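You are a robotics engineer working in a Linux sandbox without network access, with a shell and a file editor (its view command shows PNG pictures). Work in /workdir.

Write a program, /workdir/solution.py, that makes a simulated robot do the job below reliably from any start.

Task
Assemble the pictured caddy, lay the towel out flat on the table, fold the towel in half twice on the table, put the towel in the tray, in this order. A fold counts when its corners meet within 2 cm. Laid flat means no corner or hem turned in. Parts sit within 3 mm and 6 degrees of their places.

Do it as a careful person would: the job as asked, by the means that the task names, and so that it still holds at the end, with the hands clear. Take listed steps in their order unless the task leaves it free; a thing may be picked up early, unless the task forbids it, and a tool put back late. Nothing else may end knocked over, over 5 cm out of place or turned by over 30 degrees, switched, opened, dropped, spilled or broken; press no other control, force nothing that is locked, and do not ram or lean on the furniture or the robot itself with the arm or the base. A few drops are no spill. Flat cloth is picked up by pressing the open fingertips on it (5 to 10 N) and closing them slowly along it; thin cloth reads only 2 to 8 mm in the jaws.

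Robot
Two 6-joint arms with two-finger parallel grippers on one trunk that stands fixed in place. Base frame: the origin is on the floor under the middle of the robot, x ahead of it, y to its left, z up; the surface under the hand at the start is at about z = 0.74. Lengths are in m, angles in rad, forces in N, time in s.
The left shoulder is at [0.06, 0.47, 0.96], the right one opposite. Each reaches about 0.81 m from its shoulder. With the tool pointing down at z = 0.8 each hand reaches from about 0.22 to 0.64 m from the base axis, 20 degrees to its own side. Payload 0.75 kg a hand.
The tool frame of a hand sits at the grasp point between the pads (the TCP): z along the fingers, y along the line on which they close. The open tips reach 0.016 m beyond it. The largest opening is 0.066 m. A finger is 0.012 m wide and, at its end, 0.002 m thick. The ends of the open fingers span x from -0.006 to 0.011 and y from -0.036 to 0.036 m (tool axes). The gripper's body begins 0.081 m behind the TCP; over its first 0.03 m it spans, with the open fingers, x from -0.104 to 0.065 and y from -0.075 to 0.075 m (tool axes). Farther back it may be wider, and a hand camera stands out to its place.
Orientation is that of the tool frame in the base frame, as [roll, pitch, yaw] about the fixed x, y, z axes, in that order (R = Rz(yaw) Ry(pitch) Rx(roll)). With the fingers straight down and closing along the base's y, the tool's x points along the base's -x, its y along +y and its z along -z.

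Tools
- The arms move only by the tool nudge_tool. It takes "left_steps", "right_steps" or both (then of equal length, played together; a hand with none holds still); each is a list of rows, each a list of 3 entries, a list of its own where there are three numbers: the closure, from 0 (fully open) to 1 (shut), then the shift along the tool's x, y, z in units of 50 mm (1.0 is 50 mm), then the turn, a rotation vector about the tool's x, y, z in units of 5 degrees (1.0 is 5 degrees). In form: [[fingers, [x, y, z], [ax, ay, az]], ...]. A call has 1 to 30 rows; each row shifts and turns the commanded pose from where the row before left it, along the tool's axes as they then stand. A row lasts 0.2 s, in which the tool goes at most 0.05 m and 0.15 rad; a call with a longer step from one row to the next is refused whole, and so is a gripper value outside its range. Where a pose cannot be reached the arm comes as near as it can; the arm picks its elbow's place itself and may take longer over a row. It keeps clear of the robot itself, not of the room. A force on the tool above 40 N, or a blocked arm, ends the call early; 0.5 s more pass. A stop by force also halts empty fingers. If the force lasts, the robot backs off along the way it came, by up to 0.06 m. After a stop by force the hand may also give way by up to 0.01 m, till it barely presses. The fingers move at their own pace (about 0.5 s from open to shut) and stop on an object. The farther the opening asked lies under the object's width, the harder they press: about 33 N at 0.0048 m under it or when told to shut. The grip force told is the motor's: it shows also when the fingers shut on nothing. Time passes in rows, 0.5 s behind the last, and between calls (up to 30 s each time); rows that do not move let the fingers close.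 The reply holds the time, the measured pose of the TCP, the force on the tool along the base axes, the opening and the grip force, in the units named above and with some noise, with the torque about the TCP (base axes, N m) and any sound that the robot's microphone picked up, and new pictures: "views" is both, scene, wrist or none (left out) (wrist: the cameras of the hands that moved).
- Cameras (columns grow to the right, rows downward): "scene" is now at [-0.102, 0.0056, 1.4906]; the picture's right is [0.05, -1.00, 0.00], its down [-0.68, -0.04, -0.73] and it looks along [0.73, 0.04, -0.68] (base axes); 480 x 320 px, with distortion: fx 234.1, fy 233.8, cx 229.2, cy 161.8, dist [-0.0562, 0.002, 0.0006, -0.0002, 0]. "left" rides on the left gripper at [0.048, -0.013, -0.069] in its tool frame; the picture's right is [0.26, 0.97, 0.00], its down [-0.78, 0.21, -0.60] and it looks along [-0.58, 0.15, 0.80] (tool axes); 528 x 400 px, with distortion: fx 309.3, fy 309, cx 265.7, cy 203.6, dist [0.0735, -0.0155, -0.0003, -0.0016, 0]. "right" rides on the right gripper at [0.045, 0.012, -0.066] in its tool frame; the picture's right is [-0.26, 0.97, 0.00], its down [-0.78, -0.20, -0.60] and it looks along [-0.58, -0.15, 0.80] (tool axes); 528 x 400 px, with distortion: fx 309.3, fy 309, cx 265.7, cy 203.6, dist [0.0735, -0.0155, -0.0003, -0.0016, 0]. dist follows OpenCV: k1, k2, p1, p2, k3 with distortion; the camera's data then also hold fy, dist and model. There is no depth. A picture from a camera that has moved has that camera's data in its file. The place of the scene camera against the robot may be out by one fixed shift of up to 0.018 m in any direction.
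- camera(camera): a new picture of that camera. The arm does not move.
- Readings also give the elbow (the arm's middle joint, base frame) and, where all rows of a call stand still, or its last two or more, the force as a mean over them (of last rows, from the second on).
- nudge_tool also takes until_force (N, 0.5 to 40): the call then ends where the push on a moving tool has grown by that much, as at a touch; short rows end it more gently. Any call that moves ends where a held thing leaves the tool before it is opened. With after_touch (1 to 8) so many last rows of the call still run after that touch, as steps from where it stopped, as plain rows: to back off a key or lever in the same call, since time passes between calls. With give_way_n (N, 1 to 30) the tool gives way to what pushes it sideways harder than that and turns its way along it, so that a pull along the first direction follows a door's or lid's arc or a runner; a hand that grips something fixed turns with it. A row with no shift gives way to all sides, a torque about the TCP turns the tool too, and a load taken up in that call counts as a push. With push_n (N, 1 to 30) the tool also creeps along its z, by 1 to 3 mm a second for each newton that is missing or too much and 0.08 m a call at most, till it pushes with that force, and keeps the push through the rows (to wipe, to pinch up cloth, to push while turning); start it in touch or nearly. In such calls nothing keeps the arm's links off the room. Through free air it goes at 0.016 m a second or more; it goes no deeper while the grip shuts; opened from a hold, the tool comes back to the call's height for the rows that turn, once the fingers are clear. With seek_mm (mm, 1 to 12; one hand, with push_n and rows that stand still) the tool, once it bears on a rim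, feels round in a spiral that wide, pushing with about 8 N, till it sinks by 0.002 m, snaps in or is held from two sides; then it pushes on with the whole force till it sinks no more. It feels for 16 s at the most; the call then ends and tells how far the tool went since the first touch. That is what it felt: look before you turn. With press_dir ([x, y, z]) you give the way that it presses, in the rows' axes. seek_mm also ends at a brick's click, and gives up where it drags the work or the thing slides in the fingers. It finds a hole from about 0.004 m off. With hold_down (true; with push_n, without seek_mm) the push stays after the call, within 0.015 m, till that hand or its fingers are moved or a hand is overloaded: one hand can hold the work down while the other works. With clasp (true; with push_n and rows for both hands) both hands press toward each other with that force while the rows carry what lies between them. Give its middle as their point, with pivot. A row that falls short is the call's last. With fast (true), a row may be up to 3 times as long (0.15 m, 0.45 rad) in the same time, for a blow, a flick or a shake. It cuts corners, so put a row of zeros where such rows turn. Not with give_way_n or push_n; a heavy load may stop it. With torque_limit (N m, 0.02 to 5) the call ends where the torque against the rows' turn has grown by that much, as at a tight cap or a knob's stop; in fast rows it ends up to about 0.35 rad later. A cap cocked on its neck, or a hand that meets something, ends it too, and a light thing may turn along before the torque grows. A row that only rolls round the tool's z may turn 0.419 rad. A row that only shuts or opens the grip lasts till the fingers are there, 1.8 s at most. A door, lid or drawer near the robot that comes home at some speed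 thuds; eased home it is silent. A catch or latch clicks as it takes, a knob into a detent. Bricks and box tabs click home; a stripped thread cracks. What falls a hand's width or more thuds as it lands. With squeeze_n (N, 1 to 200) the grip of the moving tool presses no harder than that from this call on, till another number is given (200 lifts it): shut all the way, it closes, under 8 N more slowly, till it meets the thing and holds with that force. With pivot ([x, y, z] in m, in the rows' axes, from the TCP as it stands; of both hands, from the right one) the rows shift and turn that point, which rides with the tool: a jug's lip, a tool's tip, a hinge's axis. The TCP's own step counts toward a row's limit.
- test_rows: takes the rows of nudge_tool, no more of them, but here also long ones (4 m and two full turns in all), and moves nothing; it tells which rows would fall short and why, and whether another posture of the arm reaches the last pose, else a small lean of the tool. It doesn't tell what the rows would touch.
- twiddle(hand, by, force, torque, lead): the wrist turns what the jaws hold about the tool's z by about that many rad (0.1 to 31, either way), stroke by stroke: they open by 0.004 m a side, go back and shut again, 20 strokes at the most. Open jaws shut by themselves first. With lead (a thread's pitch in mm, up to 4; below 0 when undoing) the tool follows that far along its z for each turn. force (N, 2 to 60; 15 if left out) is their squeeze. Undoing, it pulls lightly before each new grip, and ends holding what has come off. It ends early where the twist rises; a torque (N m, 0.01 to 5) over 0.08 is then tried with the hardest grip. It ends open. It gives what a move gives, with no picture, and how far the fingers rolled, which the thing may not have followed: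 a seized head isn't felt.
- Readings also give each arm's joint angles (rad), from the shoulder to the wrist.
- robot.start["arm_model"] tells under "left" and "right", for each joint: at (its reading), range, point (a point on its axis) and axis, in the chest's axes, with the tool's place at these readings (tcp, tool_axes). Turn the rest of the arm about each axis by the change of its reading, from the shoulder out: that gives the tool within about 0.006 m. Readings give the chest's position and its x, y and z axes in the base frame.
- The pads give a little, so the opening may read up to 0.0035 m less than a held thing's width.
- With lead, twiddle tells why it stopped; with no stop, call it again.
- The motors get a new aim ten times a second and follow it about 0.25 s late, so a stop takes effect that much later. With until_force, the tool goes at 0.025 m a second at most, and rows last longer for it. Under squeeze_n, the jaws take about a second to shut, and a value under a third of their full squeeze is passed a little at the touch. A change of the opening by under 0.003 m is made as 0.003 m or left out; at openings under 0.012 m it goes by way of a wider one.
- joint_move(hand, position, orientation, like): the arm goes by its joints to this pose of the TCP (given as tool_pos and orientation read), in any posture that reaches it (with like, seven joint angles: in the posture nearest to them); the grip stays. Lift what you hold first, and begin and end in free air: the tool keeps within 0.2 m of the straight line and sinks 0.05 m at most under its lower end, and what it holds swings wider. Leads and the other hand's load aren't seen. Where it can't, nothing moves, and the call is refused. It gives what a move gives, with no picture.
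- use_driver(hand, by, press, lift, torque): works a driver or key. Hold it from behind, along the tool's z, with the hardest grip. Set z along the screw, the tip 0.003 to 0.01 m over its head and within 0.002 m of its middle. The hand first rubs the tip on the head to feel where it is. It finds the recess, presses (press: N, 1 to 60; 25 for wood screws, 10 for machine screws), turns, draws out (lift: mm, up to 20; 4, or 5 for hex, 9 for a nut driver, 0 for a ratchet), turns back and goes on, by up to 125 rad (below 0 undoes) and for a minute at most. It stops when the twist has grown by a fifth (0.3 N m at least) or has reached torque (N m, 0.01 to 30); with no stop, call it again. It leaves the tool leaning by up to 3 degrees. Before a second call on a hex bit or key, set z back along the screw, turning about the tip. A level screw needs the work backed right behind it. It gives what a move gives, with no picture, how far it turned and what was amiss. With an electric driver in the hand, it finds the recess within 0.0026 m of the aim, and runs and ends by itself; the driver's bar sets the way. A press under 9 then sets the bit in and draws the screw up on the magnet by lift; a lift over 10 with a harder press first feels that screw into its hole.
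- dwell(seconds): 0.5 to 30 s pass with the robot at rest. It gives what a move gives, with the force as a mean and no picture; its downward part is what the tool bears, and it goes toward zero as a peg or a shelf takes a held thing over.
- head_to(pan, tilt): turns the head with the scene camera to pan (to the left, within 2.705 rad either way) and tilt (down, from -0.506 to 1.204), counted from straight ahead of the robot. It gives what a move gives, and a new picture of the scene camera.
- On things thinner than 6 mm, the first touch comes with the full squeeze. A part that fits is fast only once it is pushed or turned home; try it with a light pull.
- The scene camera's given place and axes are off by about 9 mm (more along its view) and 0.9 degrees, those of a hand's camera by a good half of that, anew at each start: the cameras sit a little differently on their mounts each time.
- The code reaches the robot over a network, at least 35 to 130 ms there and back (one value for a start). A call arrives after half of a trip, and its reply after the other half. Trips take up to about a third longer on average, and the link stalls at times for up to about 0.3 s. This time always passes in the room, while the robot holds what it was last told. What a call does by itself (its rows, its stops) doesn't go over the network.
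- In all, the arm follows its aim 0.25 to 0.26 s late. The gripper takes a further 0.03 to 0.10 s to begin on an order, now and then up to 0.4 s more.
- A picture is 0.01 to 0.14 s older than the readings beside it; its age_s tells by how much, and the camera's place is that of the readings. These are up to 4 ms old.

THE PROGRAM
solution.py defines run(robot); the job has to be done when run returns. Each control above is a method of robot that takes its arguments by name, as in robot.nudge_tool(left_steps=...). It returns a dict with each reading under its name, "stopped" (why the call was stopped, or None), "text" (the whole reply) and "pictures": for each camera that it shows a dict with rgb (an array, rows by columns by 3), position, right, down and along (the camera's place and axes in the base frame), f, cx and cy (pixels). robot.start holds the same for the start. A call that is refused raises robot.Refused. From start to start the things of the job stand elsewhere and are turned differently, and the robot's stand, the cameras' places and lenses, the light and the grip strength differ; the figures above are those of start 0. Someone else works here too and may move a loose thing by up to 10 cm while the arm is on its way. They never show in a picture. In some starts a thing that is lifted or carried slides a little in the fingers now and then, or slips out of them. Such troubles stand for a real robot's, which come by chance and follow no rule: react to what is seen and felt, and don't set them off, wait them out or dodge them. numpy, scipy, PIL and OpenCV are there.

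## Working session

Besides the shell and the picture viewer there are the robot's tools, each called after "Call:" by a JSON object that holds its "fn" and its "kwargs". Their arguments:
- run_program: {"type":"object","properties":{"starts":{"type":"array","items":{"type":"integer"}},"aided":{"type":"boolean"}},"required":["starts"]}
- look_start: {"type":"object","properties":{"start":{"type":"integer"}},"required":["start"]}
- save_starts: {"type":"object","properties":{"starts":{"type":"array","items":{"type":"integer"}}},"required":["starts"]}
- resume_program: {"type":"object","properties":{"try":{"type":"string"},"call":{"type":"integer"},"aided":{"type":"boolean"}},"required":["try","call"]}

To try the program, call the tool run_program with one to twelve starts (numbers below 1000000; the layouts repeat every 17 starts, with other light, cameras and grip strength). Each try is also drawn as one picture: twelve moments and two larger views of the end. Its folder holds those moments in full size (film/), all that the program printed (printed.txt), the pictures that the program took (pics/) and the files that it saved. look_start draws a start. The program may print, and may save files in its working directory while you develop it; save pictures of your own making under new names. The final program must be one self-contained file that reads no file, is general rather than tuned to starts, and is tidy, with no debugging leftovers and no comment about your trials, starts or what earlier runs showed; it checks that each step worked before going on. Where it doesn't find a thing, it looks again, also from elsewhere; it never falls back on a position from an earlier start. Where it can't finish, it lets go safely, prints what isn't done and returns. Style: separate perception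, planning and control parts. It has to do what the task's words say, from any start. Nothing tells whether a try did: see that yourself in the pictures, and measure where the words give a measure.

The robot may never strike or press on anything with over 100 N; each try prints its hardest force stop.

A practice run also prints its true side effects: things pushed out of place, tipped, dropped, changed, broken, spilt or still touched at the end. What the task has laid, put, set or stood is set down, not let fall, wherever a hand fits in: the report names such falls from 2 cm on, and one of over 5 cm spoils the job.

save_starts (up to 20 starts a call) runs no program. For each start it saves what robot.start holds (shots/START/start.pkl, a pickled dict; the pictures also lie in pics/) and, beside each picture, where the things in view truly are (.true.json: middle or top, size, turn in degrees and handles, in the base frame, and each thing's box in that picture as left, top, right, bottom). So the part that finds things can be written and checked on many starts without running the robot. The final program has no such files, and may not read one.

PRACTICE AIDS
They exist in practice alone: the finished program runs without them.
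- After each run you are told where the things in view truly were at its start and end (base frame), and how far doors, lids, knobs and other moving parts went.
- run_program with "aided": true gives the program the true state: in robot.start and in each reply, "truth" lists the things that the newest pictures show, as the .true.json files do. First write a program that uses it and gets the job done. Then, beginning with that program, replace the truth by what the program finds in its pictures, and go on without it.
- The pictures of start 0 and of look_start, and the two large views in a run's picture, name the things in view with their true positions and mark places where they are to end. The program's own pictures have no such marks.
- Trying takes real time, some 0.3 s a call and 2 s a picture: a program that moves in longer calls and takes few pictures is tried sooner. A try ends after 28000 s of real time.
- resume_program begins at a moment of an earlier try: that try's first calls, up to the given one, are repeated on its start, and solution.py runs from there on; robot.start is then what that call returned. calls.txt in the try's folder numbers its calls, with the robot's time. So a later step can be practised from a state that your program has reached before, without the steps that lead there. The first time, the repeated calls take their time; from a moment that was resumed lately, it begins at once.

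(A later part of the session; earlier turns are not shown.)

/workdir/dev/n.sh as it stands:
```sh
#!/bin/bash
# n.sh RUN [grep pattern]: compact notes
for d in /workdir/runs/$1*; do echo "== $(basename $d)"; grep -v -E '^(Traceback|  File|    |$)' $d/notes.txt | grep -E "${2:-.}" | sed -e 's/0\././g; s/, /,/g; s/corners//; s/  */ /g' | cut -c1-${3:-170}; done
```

```bash
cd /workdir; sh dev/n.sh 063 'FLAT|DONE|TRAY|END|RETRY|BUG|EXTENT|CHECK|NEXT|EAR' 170
```

```text
== 063_start0
NEXT open []
NEXT open ['open']
RETRY # 120 Failure('no corner of the towel was caught') <- lay_flat make_move take_diagonal
NEXT open ['open']
NEXT fling ['open']
 EAR # 204 c 3 gap 4 true in 4 z 11 at [302,440]
 EAR # 205 c 0 gap 2 true in 0 z 1 at [297,-22]
 EAR # 206 c 1 gap 2 true in 2 z 5 at [633,-26]
 EAR # 207 c 2 gap 2 true in 1 z 1 at [635,447]
CHECK (True,True) # 209 t 507 {} .98
FLAT # 210 t 507 {} .98
DONE fold_sheet # 229 t 559 {'10': [9,13],'32': [7,7]} .5
DONE turn_strip # 241 t 596 {'10': [9,12],'32': [6,6]} .48
DONE fold_strip # 277 t 666 {'10': [19,21],'20': [17,20],'21': [22,30],'30': [21,23],'31': [23,29],'32': [4,5]} .26
DONE turn_packet # 312 t 765 {'10': [15,20],'20': [15,16],'21': [13,21],'30': [19,19],'31': [14,21],'32': [4,4]} .27
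EXTENT [168,237] # 313 t 769 {'10': [15,20],'20': [15,16],'21': [13,21],'30': [19,19],'31': [14,21],'32': [4,4]} .27
TRAY MOVED [ .4172 -.0216 .74 ] [ .4812 -.1995 .74 ]
TRAY # 341 t 834 {'10': [16,17],'32': [20,23]} .22
TRAY MOVED [ .4812 -.1995 .74 ] [ .4172 -.0216 .74 ]
RETRY # 355 Failure('the towel does not lie in the tray') <- put_towel_away stow
NEXT open []
RETRY # 372 Failure('the towel shows no tip to take it by') <- lay_flat make_move free_corner
NEXT open ['open']
RETRY # 374 Failure('the towel shows no tip to take it by') <- lay_flat make_move free_corner
NEXT open ['open']
RETRY # 376 Failure('the towel shows no tip to take it by') <- lay_flat make_move free_corner
RETRY # 385 Stopped('a move ended early: stopped in row 20 (right hand): the held thing left the tool; the commanded pose is now the measured one') <- lay_flat fetch lay_
RETRY # 398 Stopped('a move ended early: stopped in row 28 (right hand): the held thing left the tool; the commanded pose is now the measured one') <- lay_flat fetch lay_
NEXT open ['open']
== 063_start1
NEXT open []
NEXT turn ['open']
NEXT open ['open','turn']
NEXT open ['open']
RETRY # 192 Stopped('a move ended early: stopped in row 3 (right hand): the held thing left the tool; the commanded pose is now the measured one') <- lay_flat make_move t
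NEXT open ['open']
NEXT open ['open']
RETRY # 272 Failure('a place on the towel is out of reach') <- lay_flat make_move take_diagonal take_tip tip_pinch edge_pinch pinch_pose
NEXT open ['open']
NEXT turn ['open']
NEXT fling ['open','turn']
 EAR # 403 c 3 gap 25 true in 18 z 1 at [333,513]
 EAR # 409 c 3 gap 5 true in 5 z 1 at [329,509]
 EAR # 410 c 0 gap 3 true in 2 z 3 at [320,41]
 EAR # 411 c 1 gap 8 true in 10 z 23 at [628,41]
 EAR # 412 c 2 gap 1 true in 5 z 12 at [663,504]
CHECK (np.False_,True) # 412 t 943 {} .94
NEXT fling ['turn','fling']
 EAR # 436 c 3 gap 5 true in 5 z 1 at [315,505]
 EAR # 437 c 0 gap 1 true in 0 z 1 at [320,44]
 EAR # 438 c 1 gap 10 true in 16 z 25 at [643,41]
 EAR # 446 c 1 gap 3 true in 5 z 19 at [642,41]
 EAR # 447 c 2 gap 2 true in 5 z 9 at [645,514]
CHECK (True,True) # 449 t 1039 {} .96
FLAT # 450 t 1039 {} .96
DONE fold_sheet # 469 t 1085 {'10': [6,7],'32': [18,20]} .49
== 063_start10
NEXT open []
NEXT fling ['open']
 EAR # 78 c 3 gap 2 true in 3 z 8 at [331,485]
 EAR # 79 c 0 gap 25 true in 10 z 4 at [289,7]
 EAR # 86 c 0 gap 25 true in 3 z -3 at [288,7]
 EAR # 87 c 1 gap 2 true in 6 z 14 at [614,-17]
 EAR # 88 c 2 gap 1 true in 1 z 1 at [663,458]
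CHECK (True,False) # 90 t 223 {} .98
FLAT # 91 t 223 {} .98
DONE fold_sheet # 120 t 290 {'10': [9,9],'32': [6,9]} .51
DONE turn_strip # 145 t 369 {'10': [9,9],'32': [6,6]} .5
RETRY # 191 Failure("the towel's far side did not come within reach") <- advance fold_strip fold
RETRY # 198 Failure('the towel does not lie as it should') <- put_towel_away fold_twice advance
NEXT open []
RETRY # 240 Failure('the towel slipped out of the fingers') <- lay_flat make_move turn_hem_in carry_both carry
NEXT open ['open']
RETRY # 301 Failure('the towel slipped out of the fingers') <- lay_flat make_move take_long_hem lay_diagonal carry_both carry
NEXT open ['open']
RETRY # 324 Failure('the towel is not where it was seen') <- lay_flat make_move take_diagonal take_tip tip_toward
NEXT open ['open']
NEXT turn ['open']
NEXT fling ['open','turn']
 EAR # 434 c 0 gap -3 true in -2 z 11 at [328,489]
 EAR # 435 c 3 gap 25 true in 26 z 1 at [300,9]
 EAR # 442 c 3 gap 25 true in 23 z 1 at [299,12]
 EAR # 443 c 2 gap 3 true in 2 z 1 at [630,2]
 EAR # 444 c 1 gap 1 true in 2 z 12 at [653,474]
CHECK (True,False) # 446 t 1092 {} .98
FLAT # 447 t 1092 {} .98
RETRY # 465 Failure('the towel does not lie as it should') <- put_towel_away fold_twice advance
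NEXT open []
== 063_start14
CADDY END t 235 soap grid TRUE [-.4,.2] foot 14 tilt 0 yaw 0 cup TRUE [.3,.5] foot 14 tilt 0 soap TRUE [.7,-.8] foot 34 tilt 0 yaw 0 brush TRUE [-.5,-2.5] foot 18 tilt 0
NEXT open []
NEXT open ['open']
NEXT fling ['open']
 EAR # 210 c 3 gap 2 true in 3 z 13 at [332,492]
 EAR # 211 c 0 gap 0 true in 1 z 9 at [310,17]
 EAR # 212 c 1 gap 18 true in 27 z 23 at [641,12]
 EAR # 219 c 1 gap 2 true in 8 z 20 at [652,7]
 EAR # 220 c 2 gap 3 true in 4 z 2 at [665,479]
CHECK (True,True) # 222 t 577 {} 1.0
FLAT # 223 t 577 {} 1.0
DONE fold_sheet # 242 t 617 {'10': [10,11],'32': [0,2]} .51
DONE turn_strip # 265 t 692 {'10': [12,12],'32': [10,10]} .51
DONE fold_strip # 300 t 754 {'20': [9,9],'30': [15,15],'32': [8,8]} .26
DONE turn_packet # 334 t 845 {'20': [8,8],'30': [12,12],'32': [8,8]} .27
EXTENT [165,248] # 335 t 849 {'20': [8,8],'30': [12,12],'32': [8,8]} .27
TRAY MOVED [ .4479 -.0268 .74 ] [ .5751 -.1537 .74 ]
TRAY # 363 t 911 {'20': [7,7],'30': [9,9],'32': [2,2]} .26
TRAY MOVED [ .5751 -.1537 .74 ] [ .4479 -.0268 .74 ]
EXTENT [161,240] # 376 t 940 {'20': [8,8],'30': [10,10],'32': [2,2]} .26
END # 377 t 944 {'20': [8,8],'30': [10,10],'32': [2,2]} .26
NEXT open []
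== 063_start15
NEXT open []
NEXT fling ['open']
 EAR # 77 c 2 gap 25 true in 19 z 7 at [264,370]
 EAR # 82 c 2 gap 2 true in 3 z 6 at [278,363]
 EAR # 83 c 1 gap 2 true in 2 z 8 at [288,-110]
 EAR # 84 c 0 gap 3 true in 2 z 1 at [626,-109]
 EAR # 85 c 3 gap 2 true in 3 z 1 at [612,370]
CHECK (False,True) # 87 t 197 {} .99
NEXT fling ['open','fling']
 EAR # 110 c 2 gap 25 true in 18 z 3 at [262,358]
 EAR # 115 c 2 gap 2 true in 3 z 3 at [274,349]
 EAR # 116 c 1 gap 4 true in 4 z 7 at [296,-123]
 EAR # 117 c 0 gap 3 true in 2 z 1 at [636,-117]
 EAR # 118 c 3 gap 3 true in 5 z 1 at [612,364]
CHECK (False,True) # 120 t 266 {} .99
NEXT turn ['fling','fling']
NEXT fling ['fling','fling','turn']
 EAR # 160 c 3 gap 25 true in 22 z 13 at [258,364]
 EAR # 166 c 3 gap 3 true in 4 z 11 at [272,356]
 EAR # 167 c 0 gap -1 true in 1 z 11 at [302,-100]
 EAR # 168 c 1 gap 0 true in 0 z 2 at [637,-91]
 EAR # 169 c 2 gap 25 true in 14 z 1 at [618,394]
 EAR # 175 c 2 gap 25 true in 14 z 1 at [618,393]
CHECK (False,False) # 177 t 398 {} .99
NEXT turn ['iron']
NEXT fling ['iron','turn']
 EAR # 216 c 2 gap 25 true in 21 z 6 at [277,362]
 EAR # 221 c 2 gap 0 true in 2 z 6 at [290,348]
 EAR # 222 c 1 gap 8 true in 8 z 6 at [281,-130]
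 EAR # 227 c 1 gap 0 true in -1 z 5 at [284,-120]
 EAR # 228 c 0 gap 1 true in 1 z 1 at [617,-137]
 EAR # 229 c 3 gap 1 true in 2 z 1 at [623,342]
CHECK (False,True) # 231 t 529 {} .99
NEXT fling ['turn','fling']
 EAR # 254 c 2 gap 25 true in 19 z 2 at [264,360]
 EAR # 260 c 2 gap 2 true in 4 z 1 at [276,349]
 EAR # 261 c 1 gap 3 true in 2 z 6 at [295,-118]
 EAR # 262 c 0 gap 2 true in 2 z 1 at [634,-116]
 EAR # 263 c 3 gap 0 true in 0 z 1 at [609,361]
CHECK (False,True) # 265 t 604 {} .98
NEXT turn ['fling','fling']
NEXT fling ['fling','fling','turn']
 EAR # 312 c 3 gap 25 true in 17 z 16 at [273,352]
 EAR # 317 c 3 gap 0 true in 1 z 12 at [279,343]
 EAR # 318 c 0 gap 3 true in 2 z 6 at [294,-104]
 EAR # 319 c 1 gap 1 true in 2 z 3 at [634,-104]
 EAR # 320 c 2 gap 1 true in 2 z 5 at [611,376]
CHECK (np.False_,True) # 320 t 715 {} .97
NEXT fling ['turn','fling']
 EAR # 343 c 3 gap 25 true in 20 z 14 at [264,357]
 EAR # 348 c 3 gap -1 true in 0 z 12 at [277,344]
 EAR # 349 c 0 gap 2 true in 1 z 4 at [297,-104]
 EAR # 350 c 1 gap 1 true in 0 z 3 at [636,-98]
 EAR # 351 c 2 gap 1 true in 2 z 5 at [608,381]
CHECK (np.False_,True) # 351 t 789 {} .98
NEXT turn ['fling','fling']
NEXT fling ['fling','fling','turn']
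 EAR # 385 c 2 gap 25 true in 20 z 2 at [264,365]
 EAR # 391 c 2 gap 2 true in 3 z 2 at [279,354]
 EAR # 392 c 1 gap 3 true in 2 z 6 at [295,-119]
 EAR # 393 c 0 gap 3 true in 2 z 1 at [637,-117]
 EAR # 394 c 3 gap 1 true in 2 z 2 at [617,360]
CHECK (False,True) # 396 t 902 {} .98
NEXT open ['turn','fling']
NEXT fling ['open']
 EAR # 465 c 3 gap 25 true in 17 z 9 at [263,361]
 EAR # 470 c 3 gap 1 true in 3 z 8 at [275,352]
 EAR # 471 c 0 gap 6 true in 7 z 15 at [296,-119]
 EAR # 472 c 1 gap 1 true in 2 z 3 at [632,-102]
 EAR # 473 c 2 gap 3 true in 5 z 9 at [609,378]
CHECK (False,True) # 475 t 1089 {} 1.0
NEXT fling ['open','fling']
 EAR # 494 c 3 gap 25 true in 18 z 9 at [261,367]
 EAR # 499 c 3 gap -1 true in 0 z 8 at [276,356]
 EAR # 500 c 0 gap 7 true in 8 z 15 at [287,-113]
 EAR # 501 c 1 gap 1 true in 2 z 4 at [622,-106]
 EAR # 502 c 2 gap 3 true in 3 z 9 at [608,375]
CHECK (False,True) # 504 t 1160 {} .99
NEXT turn ['fling','fling']
NEXT fling ['fling','fling','turn']
 EAR # 544 c 2 gap 25 true in 20 z 1 at [264,371]
== 063_start16
NEXT open []
NEXT open ['open']
NEXT fling ['open']
RETRY # 113 Failure('the towel slipped out of the fingers') <- lay_flat make_move hang carry_both carry
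NEXT open ['open','fling']
NEXT open ['open']
RETRY # 198 Failure('a place on the towel is out of reach') <- lay_flat make_move take_diagonal take_tip tip_pinch edge_pinch pinch_pose
NEXT open ['open']
RETRY # 210 Failure('a place on the towel is out of reach') <- lay_flat make_move take_diagonal take_tip tip_pinch edge_pinch pinch_pose
NEXT open ['open']
RETRY # 221 Failure('a place on the towel is out of reach') <- lay_flat make_move take_diagonal take_tip tip_pinch edge_pinch pinch_pose
NEXT open ['open']
NEXT turn ['open']
NEXT turn ['open','turn']
NEXT open ['open','turn','turn']
== 063_start2
NEXT open []
NEXT open ['open']
RETRY # 68 Failure('the towel slipped out of the fingers') <- lay_flat make_move take_diagonal take_tail trail carry
RETRY # 74 Failure('the towel is not in view') <- lay_flat survey __init__
RETRY # 75 Failure('the towel is not in view') <- lay_flat survey __init__
RETRY # 76 Failure('the towel is not in view') <- lay_flat survey __init__
RETRY # 77 Failure('the towel is not in view') <- lay_flat survey __init__
RETRY # 78 Failure('the towel is not in view') <- lay_flat survey __init__
RETRY # 79 Failure('the towel is not in view') <- lay_flat survey __init__
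RETRY # 80 Failure('the towel is not in view') <- lay_flat survey __init__
RETRY # 81 Failure('the towel is not in view') <- lay_flat survey __init__
RETRY # 82 Failure('the towel is not in view') <- lay_flat survey __init__
RETRY # 83 Failure('the towel is not in view') <- lay_flat survey __init__
RETRY # 84 Failure('the towel is not in view') <- lay_flat survey __init__
RETRY # 85 Failure('the towel is not in view') <- lay_flat survey __init__
RETRY # 86 Failure('the towel is not in view') <- lay_flat survey __init__
RETRY # 87 Failure('the towel is not in view') <- lay_flat survey __init__
RETRY # 88 Failure('the towel is not in view') <- lay_flat survey __init__
RETRY # 89 Failure('the towel is not in view') <- lay_flat survey __init__
RETRY # 90 Failure('the towel is not in view') <- lay_flat survey __init__
RETRY # 91 Failure('the towel is not in view') <- lay_flat survey __init__
RETRY # 92 Failure('the towel is not in view') <- lay_flat survey __init__
RETRY # 93 Failure('the towel is not in view') <- lay_flat survey __init__
RETRY # 94 Failure('the towel is not in view') <- lay_flat survey __init__
RETRY # 95 Failure('the towel is not in view') <- lay_flat survey __init__
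RETRY # 96 Failure('the towel is not in view') <- lay_flat survey __init__
RETRY # 97 Failure('the towel is not in view') <- lay_flat survey __init__
RETRY # 98 Failure('the towel is not in view') <- lay_flat survey __init__
RETRY # 99 Failure('the towel is not in view') <- lay_flat survey __init__
RETRY # 100 Failure('the towel is not in view') <- lay_flat survey __init__
RETRY # 101 Failure('the towel is not in view') <- lay_flat survey __init__
RETRY # 102 Failure('the towel is not in view') <- lay_flat survey __init__
RETRY # 103 Failure('the towel is not in view') <- lay_flat survey __init__
RETRY # 104 Failure('the towel is not in view') <- lay_flat survey __init__
RETRY # 105 Failure('the towel is not in view') <- lay_flat survey __init__
RETRY # 106 Failure('the towel is not in view') <- lay_flat survey __init__
RETRY # 107 Failure('the towel is not in view') <- lay_flat survey __init__
RETRY # 108 Failure('the towel is not in view') <- lay_flat survey __init__
RETRY # 109 Failure('the towel is not in view') <- lay_flat survey __init__
RETRY # 110 Failure('the towel is not in view') <- lay_flat survey __init__
RETRY # 111 Failure('the towel is not in view') <- lay_flat survey __init__
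RETRY # 112 Failure('the towel is not in view') <- lay_flat survey __init__
RETRY # 113 Failure('the towel is not in view') <- lay_flat survey __init__
RETRY # 114 Failure('the towel is not in view') <- lay_flat survey __init__
RETRY # 115 Failure('the towel is not in view') <- lay_flat survey __init__
RETRY # 116 Failure('the towel is not in view') <- lay_flat survey __init__
RETRY # 117 Failure('the towel is not in view') <- lay_flat survey __init__
RETRY # 118 Failure('the towel is not in view') <- lay_flat survey __init__
RETRY # 119 Failure('the towel is not in view') <- lay_flat survey __init__
RETRY # 120 Failure('the towel is not in view') <- lay_flat survey __init__
RETRY # 121 Failure('the towel is not in view') <- lay_flat survey __init__
RETRY # 122 Failure('the towel is not in view') <- lay_flat survey __init__
RETRY # 123 Failure('the towel is not in view') <- lay_flat survey __init__
RETRY # 124 Failure('the towel is not in view') <- lay_flat survey __init__
RETRY # 125 Failure('the towel is not in view') <- lay_flat survey __init__
RETRY # 126 Failure('the towel is not in view') <- lay_flat survey __init__
RETRY # 127 Failure('the towel is not in view') <- lay_flat survey __init__
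RETRY # 128 Failure('the towel is not in view') <- lay_flat survey __init__
RETRY # 129 Failure('the towel is not in view') <- lay_flat survey __init__
RETRY # 130 Failure('the towel is not in view') <- lay_flat survey __init__
RETRY # 131 Failure('the towel is not in view') <- lay_flat survey __init__
RETRY # 132 Failure('the towel is not in view') <- lay_flat survey __init__
RETRY # 133 Failure('the towel is not in view') <- lay_flat survey __init__
RETRY # 134 Failure('the towel is not in view') <- lay_flat survey __init__
RETRY # 135 Failure('the towel is not in view') <- lay_flat survey __init__
RETRY # 136 Failure('the towel is not in view') <- lay_flat survey __init__
RETRY # 137 Failure('the towel is not in view') <- lay_flat survey __init__
< truncated lines 280-1318 >
...el is not in view') <- lay_flat survey __init__
RETRY # 1177 Failure('the towel is not in view') <- lay_flat survey __init__
RETRY # 1178 Failure('the towel is not in view') <- lay_flat survey __init__
RETRY # 1179 Failure('the towel is not in view') <- lay_flat survey __init__
RETRY # 1180 Failure('the towel is not in view') <- lay_flat survey __init__
RETRY # 1181 Failure('the towel is not in view') <- lay_flat survey __init__
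RETRY # 1182 Failure('the towel is not in view') <- lay_flat survey __init__
RETRY # 1183 Failure('the towel is not in view') <- lay_flat survey __init__
RETRY # 1184 Failure('the towel is not in view') <- lay_flat survey __init__
RETRY # 1185 Failure('the towel is not in view') <- lay_flat survey __init__
RETRY # 1186 Failure('the towel is not in view') <- lay_flat survey __init__
RETRY # 1187 Failure('the towel is not in view') <- lay_flat survey __init__
RETRY # 1188 Failure('the towel is not in view') <- lay_flat survey __init__
RETRY # 1189 Failure('the towel is not in view') <- lay_flat survey __init__
RETRY # 1190 Failure('the towel is not in view') <- lay_flat survey __init__
RETRY # 1191 Failure('the towel is not in view') <- lay_flat survey __init__
RETRY # 1192 Failure('the towel is not in view') <- lay_flat survey __init__
RETRY # 1193 Failure('the towel is not in view') <- lay_flat survey __init__
RETRY # 1194 Failure('the towel is not in view') <- lay_flat survey __init__
RETRY # 1195 Failure('the towel is not in view') <- lay_flat survey __init__
RETRY # 1196 Failure('the towel is not in view') <- lay_flat survey __init__
RETRY # 1197 Failure('the towel is not in view') <- lay_flat survey __init__
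RETRY # 1198 Failure('the towel is not in view') <- lay_flat survey __init__
RETRY # 1199 Failure('the towel is not in view') <- lay_flat survey __init__
RETRY # 1200 Failure('the towel is not in view') <- lay_flat survey __init__
RETRY # 1201 Failure('the towel is not in view') <- lay_flat survey __init__
RETRY # 1202 Failure('the towel is not in view') <- lay_flat survey __init__
RETRY # 1203 Failure('the towel is not in view') <- lay_flat survey __init__
RETRY # 1204 Failure('the towel is not in view') <- lay_flat survey __init__
RETRY # 1205 Failure('the towel is not in view') <- lay_flat survey __init__
RETRY # 1206 Failure('the towel is not in view') <- lay_flat survey __init__
RETRY # 1207 Failure('the towel is not in view') <- lay_flat survey __init__
RETRY # 1208 Failure('the towel is not in view') <- lay_flat survey __init__
RETRY # 1209 Failure('the towel is not in view') <- lay_flat survey __init__
RETRY # 1210 Failure('the towel is not in view') <- lay_flat survey __init__
RETRY # 1211 Failure('the towel is not in view') <- lay_flat survey __init__
RETRY # 1212 Failure('the towel is not in view') <- lay_flat survey __init__
RETRY # 1213 Failure('the towel is not in view') <- lay_flat survey __init__
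RETRY # 1214 Failure('the towel is not in view') <- lay_flat survey __init__
RETRY # 1215 Failure('the towel is not in view') <- lay_flat survey __init__
RETRY # 1216 Failure('the towel is not in view') <- lay_flat survey __init__
RETRY # 1217 Failure('the towel is not in view') <- lay_flat survey __init__
RETRY # 1218 Failure('the towel is not in view') <- lay_flat survey __init__
RETRY # 1219 Failure('the towel is not in view') <- lay_flat survey __init__
RETRY # 1220 Failure('the towel is not in view') <- lay_flat survey __init__
RETRY # 1221 Failure('the towel is not in view') <- lay_flat survey __init__
RETRY # 1222 Failure('the towel is not in view') <- lay_flat survey __init__
RETRY # 1223 Failure('the towel is not in view') <- lay_flat survey __init__
RETRY # 1224 Failure('the towel is not in view') <- lay_flat survey __init__
RETRY # 1225 Failure('the towel is not in view') <- lay_flat survey __init__
RETRY # 1226 Failure('the towel is not in view') <- lay_flat survey __init__
RETRY # 1227 Failure('the towel is not in view') <- lay_flat survey __init__
RETRY # 1228 Failure('the towel is not in view') <- lay_flat survey __init__
RETRY # 1229 Failure('the towel is not in view') <- lay_flat survey __init__
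RETRY # 1230 Failure('the towel is not in view') <- lay_flat survey __init__
RETRY # 1231 Failure('the towel is not in view') <- lay_flat survey __init__
RETRY # 1232 Failure('the towel is not in view') <- lay_flat survey __init__
RETRY # 1233 Failure('the towel is not in view') <- lay_flat survey __init__
RETRY # 1234 Failure('the towel is not in view') <- lay_flat survey __init__
RETRY # 1235 Failure('the towel is not in view') <- lay_flat survey __init__
RETRY # 1236 Failure('the towel is not in view') <- lay_flat survey __init__
RETRY # 1237 Failure('the towel is not in view') <- lay_flat survey __init__
RETRY # 1238 Failure('the towel is not in view') <- lay_flat survey __init__
RETRY # 1239 Failure('the towel is not in view') <- lay_flat survey __init__
RETRY # 1240 Failure('the towel is not in view') <- lay_flat survey __init__
RETRY # 1241 Failure('the towel is not in view') <- lay_flat survey __init__
RETRY # 1242 Failure('the towel is not in view') <- lay_flat survey __init__
RETRY # 1243 Failure('the towel is not in view') <- lay_flat survey __init__
RETRY # 1244 Failure('the towel is not in view') <- lay_flat survey __init__
RETRY # 1245 Failure('the towel is not in view') <- lay_flat survey __init__
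RETRY # 1246 Failure('the towel is not in view') <- lay_flat survey __init__
RETRY # 1247 Failure('the towel is not in view') <- lay_flat survey __init__
== 063_start20
CADDY END t 286 soap grid TRUE [1.6,1.7] foot 14 tilt 0 yaw 0 cup TRUE [.2,.6] foot 14 tilt 0 soap TRUE [-.7,-.5] foot 34 tilt 0 yaw 0 brush TRUE [-.3,-2.5] foot 18 tilt 
NEXT open []
NEXT fling ['open']
RETRY # 151 Failure('a place on the towel is out of reach') <- lay_flat make_move take_near_side take_side side_pinch edge_pinch pinch_pose
NEXT fling ['open','fling']
RETRY # 158 Failure('a place on the towel is out of reach') <- lay_flat make_move take_near_side take_side side_pinch edge_pinch pinch_pose
NEXT open ['open','fling','fling']
NEXT turn ['open']
NEXT turn ['open','turn']
NEXT open ['open','turn','turn']
RETRY # 336 Failure('the towel did not open along its diagonal') <- lay_flat make_move take_long_hem upper_peak
NEXT open ['open']
NEXT turn ['open']
NEXT fling ['open','turn']
 EAR # 455 c 2 gap 2 true in 3 z 5 at [301,577]
 EAR # 456 c 1 gap 8 true in 12 z 1 at [250,131]
 EAR # 464 c 1 gap 9 true in 15 z 1 at [250,131]
 EAR # 465 c 0 gap -1 true in -2 z 5 at [581,86]
 EAR # 466 c 3 gap 10 true in 24 z 1 at [628,558]
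 EAR # 473 c 3 gap 25 true in 29 z 1 at [639,547]
CHECK (np.False_,False) # 473 t 1204 {} .96
NEXT turn ['iron']
NEXT fling ['iron','turn']
== 063_start21
CADDY END t 256 soap grid TRUE [1.7,-1.2] foot 14 tilt 0 yaw 0 cup TRUE [1.1,-1.2] foot 14 tilt 0 soap TRUE [1.0,.0] foot 34 tilt 0 yaw 0 brush TRUE [1.5,.8] foot 18 tilt
NEXT open []
NEXT open ['open']
NEXT turn ['open']
NEXT fling ['open','turn']
 EAR # 268 c 3 gap -3 true in -4 z 2 at [298,540]
 EAR # 269 c 0 gap 1 true in 0 z 5 at [253,109]
 EAR # 270 c 1 gap 2 true in 3 z 11 at [583,75]
 EAR # 271 c 2 gap 0 true in -1 z 4 at [631,548]
CHECK (np.False_,True) # 271 t 718 {} .96
NEXT fling ['turn','fling']
 EAR # 306 c 3 gap 8 true in 10 z 24 at [298,554]
 EAR # 313 c 3 gap 4 true in 6 z 20 at [293,557]
 EAR # 314 c 0 gap 1 true in 0 z 1 at [300,95]
 EAR # 315 c 1 gap 0 true in 2 z 13 at [630,96]
 EAR # 316 c 2 gap 1 true in 0 z 6 at [626,569]
CHECK (True,True) # 318 t 824 {} .99
FLAT # 319 t 824 {} .99
DONE fold_sheet # 343 t 874 {'10': [6,8],'32': [10,10]} .5
DONE turn_strip # 356 t 935 {'10': [4,5],'32': [9,9]} .46
DONE fold_strip # 400 t 1015 {'10': [27,32],'20': [30,31],'21': [4,26],'30': [32,33],'31': [13,29],'32': [9,9]} .27
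DONE turn_packet # 424 t 1083 {'10': [25,33],'20': [28,29],'21': [5,27],'30': [32,33],'31': [15,31],'32': [10,10]} .27
EXTENT [163,250] # 425 t 1087 {'10': [25,33],'20': [28,29],'21': [5,27],'30': [32,33],'31': [15,31],'32': [10,10]} .27
TRAY MOVED [ .4205 -.0368 .74 ] [ .4379 -.0811 .74 ]
TRAY # 454 t 1156 {'10': [20,31],'32': [5,6]} .32
TRAY MOVED [ .4379 -.0811 .74 ] [ .4205 -.0368 .74 ]
RETRY # 468 Failure('the towel does not lie in the tray') <- put_towel_away stow
NEXT open []
== 063_start26
NEXT open []
NEXT turn ['open']
NEXT fling ['open','turn']
 EAR # 105 c 2 gap -1 true in 0 z 2 at [287,510]
 EAR # 106 c 1 gap 3 true in 2 z 1 at [253,61]
 EAR # 107 c 0 gap 5 true in 3 z 4 at [584,16]
 EAR # 108 c 3 gap 25 true in 19 z 1 at [633,501]
 EAR # 114 c 3 gap -1 true in 0 z 1 at [615,495]
CHECK (np.False_,True) # 114 t 271 {} .98
NEXT fling ['turn','fling']
 EAR # 147 c 2 gap 3 true in 4 z 1 at [296,507]
 EAR # 148 c 1 gap 5 true in 5 z 1 at [297,31]
 EAR # 149 c 0 gap -1 true in -3 z 3 at [634,27]
 EAR # 150 c 3 gap 25 true in 18 z 1 at [645,505]
 EAR # 159 c 3 gap 25 true in 19 z 1 at [645,507]
CHECK (True,False) # 161 t 383 {} .98
FLAT # 162 t 383 {} .98
DONE fold_sheet # 183 t 433 {'10': [11,11],'32': [3,12]} .51
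DONE turn_strip # 195 t 483 {'10': [11,11],'32': [5,7]} .49
DONE fold_strip # 250 t 574 {'10': [9,10],'20': [13,14],'21': [8,8],'30': [12,15],'31': [6,7],'32': [2,4]} .25
DONE turn_packet # 282 t 664 {'10': [9,10],'20': [8,10],'21': [7,7],'30': [7,11],'31': [4,5],'32': [3,4]} .25
EXTENT [161,232] # 283 t 668 {'10': [9,10],'20': [8,10],'21': [7,7],'30': [7,11],'31': [4,5],'32': [3,4]} .25
TRAY MOVED [ .4141 -.0143 .74 ] [ .466 -.1356 .74 ]
TRAY # 308 t 726 {'10': [27,27],'32': [19,19]} .32
TRAY MOVED [ .466 -.1356 .74 ] [ .4141 -.0143 .74 ]
RETRY # 323 Failure('the towel does not lie in the tray') <- put_towel_away stow
NEXT open []
NEXT fling ['open']
 EAR # 405 c 2 gap 4 true in 4 z 1 at [290,517]
 EAR # 406 c 1 gap 8 true in 9 z 1 at [282,40]
 EAR # 407 c 0 gap -1 true in -2 z 1 at [618,38]
 EAR # 408 c 3 gap 25 true in 17 z 1 at [628,514]
 EAR # 413 c 3 gap 1 true in 1 z 1 at [623,512]
CHECK (True,True) # 415 t 993 {} .99
FLAT # 416 t 993 {} .99
DONE fold_sheet # 435 t 1041 {'10': [19,22],'32': [4,7]} .51
DONE turn_strip # 447 t 1090 {'10': [20,23],'32': [9,9]} .46
RETRY # 471 Failure('the towel does not lie as it should') <- put_towel_away fold_twice advance
NEXT open []
== 063_start4
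NEXT open []
NEXT turn ['open']
RETRY # 54 Failure('a place on the towel is out of reach') <- lay_flat make_move take_near_side take_side side_pinch edge_pinch pinch_pose
NEXT turn ['open','turn']
RETRY # 61 Failure('a place on the towel is out of reach') <- lay_flat make_move take_near_side take_side side_pinch edge_pinch pinch_pose
NEXT open ['open','turn','turn']
NEXT fling ['open']
 EAR # 166 c 3 gap 25 true in 18 z 17 at [270,556]
 EAR # 173 c 3 gap 25 true in 13 z 1 at [255,573]
 EAR # 174 c 0 gap 2 true in 1 z 4 at [288,105]
 EAR # 175 c 1 gap 4 true in 4 z 2 at [618,124]
 EAR # 176 c 2 gap 25 true in 4 z -7 at [607,587]
 EAR # 185 c 2 gap 25 true in 2 z -7 at [606,588]
CHECK (True,False) # 187 t 463 {} .99
NEXT turn ['iron']
NEXT fling ['iron','turn']
 EAR # 239 c 2 gap 0 true in -1 z 1 at [304,555]
 EAR # 240 c 1 gap -1 true in 3 z 1 at [305,83]
 EAR # 241 c 0 gap 1 true in 0 z 1 at [616,65]
 EAR # 242 c 3 gap 25 true in 20 z 1 at [649,544]
 EAR # 250 c 3 gap 25 true in 18 z 1 at [650,544]
CHECK (np.False_,False) # 250 t 618 {} .98
NEXT turn ['iron']
NEXT fling ['iron','turn']
 EAR # 293 c 3 gap 8 true in 9 z 17 at [298,557]
 EAR # 294 c 0 gap -9 true in -6 z 12 at [305,93]
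 EAR # 295 c 1 gap 1 true in 2 z 11 at [619,75]
 EAR # 296 c 2 gap 1 true in 1 z 1 at [635,554]
CHECK (np.False_,True) # 296 t 728 {} .98
NEXT fling ['turn','fling']
 EAR # 320 c 3 gap 4 true in 4 z 14 at [282,546]
 EAR # 321 c 0 gap 25 true in 15 z 1 at [262,80]
 EAR # 327 c 0 gap 1 true in 0 z 1 at [266,83]
 EAR # 328 c 1 gap 4 true in 5 z 12 at [597,67]
 EAR # 329 c 2 gap 1 true in 1 z 1 at [613,543]
CHECK (True,True) # 331 t 819 {} .98
FLAT # 332 t 819 {} .98
DONE fold_sheet # 362 t 892 {'10': [3,6],'32': [9,9]} .5
DONE turn_strip # 373 t 948 {'10': [4,6],'32': [19,19]} .48
DONE fold_strip # 400 t 1000 {'10': [17,18],'20': [12,13],'21': [25,26],'30': [10,11],'31': [8,12],'32': [20,20]} .26
DONE turn_packet # 422 t 1066 {'10': [25,25],'20': [11,11],'21': [32,32],'30': [12,12],'31': [14,14],'32': [20,20]} .26
EXTENT [169,236] # 423 t 1071 {'10': [25,25],'20': [11,11],'21': [32,32],'30': [12,12],'31': [14,14],'32': [20,20]} .26
TRAY MOVED [ .4376 -.0462 .74 ] [ .43 -.0823 .74 ]
TRAY # 452 t 1137 {'10': [16,17],'20': [11,11],'21': [22,23],'30': [12,12],'31': [4,8],'32': [19,19]} .25
TRAY MOVED [ .4235 -.0788 .74 ] [ .4376 -.0462 .74 ]
EXTENT [166,234] # 462 t 1161 {'10': [15,16],'20': [11,11],'21': [22,23],'30': [11,11],'31': [4,8],'32': [18,18]} .25
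END # 463 t 1166 {'10': [15,16],'20': [11,11],'21': [22,23],'30': [11,11],'31': [4,8],'32': [18,18]} .25
== 063_start6
NEXT open []
NEXT fling ['open']
 EAR # 76 c 2 gap 0 true in -1 z 1 at [303,443]
 EAR # 77 c 1 gap 3 true in 1 z 1 at [263,-14]
 EAR # 78 c 0 gap 2 true in 0 z 1 at [594,-47]
 EAR # 79 c 3 gap -1 true in -1 z 1 at [635,422]
CHECK (True,True) # 81 t 190 {} .98
FLAT # 82 t 190 {} .98
DONE fold_sheet # 109 t 251 {'10': [16,23],'32': [4,10]} .51
DONE turn_strip # 122 t 290 {'10': [16,24],'32': [4,9]} .5
DONE fold_strip # 157 t 350 {'10': [25,25],'20': [21,21],'21': [5,6],'30': [22,22],'31': [3,10],'32': [3,8]} .26
DONE turn_packet # 194 t 449 {'10': [20,21],'20': [14,15],'21': [6,7],'30': [16,19],'31': [4,5],'32': [2,5]} .27
EXTENT [166,241] # 195 t 452 {'10': [20,21],'20': [14,15],'21': [6,7],'30': [16,19],'31': [4,5],'32': [2,5]} .27
TRAY MOVED [ .4197 -.016 .74 ] [ .4832 -.2139 .74 ]
TRAY # 222 t 514 {'10': [7,16],'20': [48,59],'21': [54,73],'30': [55,60],'31': [60,71],'32': [11,15]} .27
TRAY MOVED [ .4832 -.2139 .74 ] [ .4197 -.016 .74 ]
EXTENT [183,245] # 232 t 538 {'10': [9,14],'20': [43,55],'21': [51,69],'30': [49,56],'31': [56,68],'32': [11,14]} .27
END # 233 t 543 {'10': [9,14],'20': [43,55],'21': [51,69],'30': [49,56],'31': [56,68],'32': [11,14]} .27
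NEXT open []
NEXT turn ['open']
NEXT fling ['open','turn']
 EAR # 375 c 2 gap 25 true in 20 z 2 at [273,452]
 EAR # 381 c 2 gap 1 true in 0 z 2 at [283,437]
 EAR # 382 c 1 gap 0 true in 0 z 8 at [260,-15]
 EAR # 383 c 0 gap 4 true in 3 z 1 at [594,-45]
 EAR # 384 c 3 gap 0 true in 1 z 1 at [617,428]
CHECK (np.False_,True) # 384 t 878 {} .97
NEXT fling ['turn','fling']
 EAR # 417 c 2 gap -1 true in -1 z 7 at [280,430]
 EAR # 418 c 1 gap 9 true in 7 z 2 at [277,-22]
 EAR # 425 c 1 gap 2 true in 1 z 2 at [276,-14]
 EAR # 426 c 0 gap 4 true in 3 z 1 at [611,-30]
 EAR # 427 c 3 gap 1 true in 1 z 1 at [609,446]
CHECK (np.False_,True) # 427 t 986 {} .97
NEXT turn ['fling','fling']
NEXT fling ['fling','fling','turn']
 EAR # 464 c 3 gap -1 true in -1 z 9 at [308,450]
 EAR # 465 c 0 gap 3 true in 2 z 5 at [297,-21]
 EAR # 466 c 1 gap 4 true in 7 z 17 at [630,-25]
 EAR # 467 c 2 gap 0 true in 1 z 6 at [639,448]
CHECK (True,True) # 469 t 1090 {} .99
FLAT # 470 t 1090 {} .99
```

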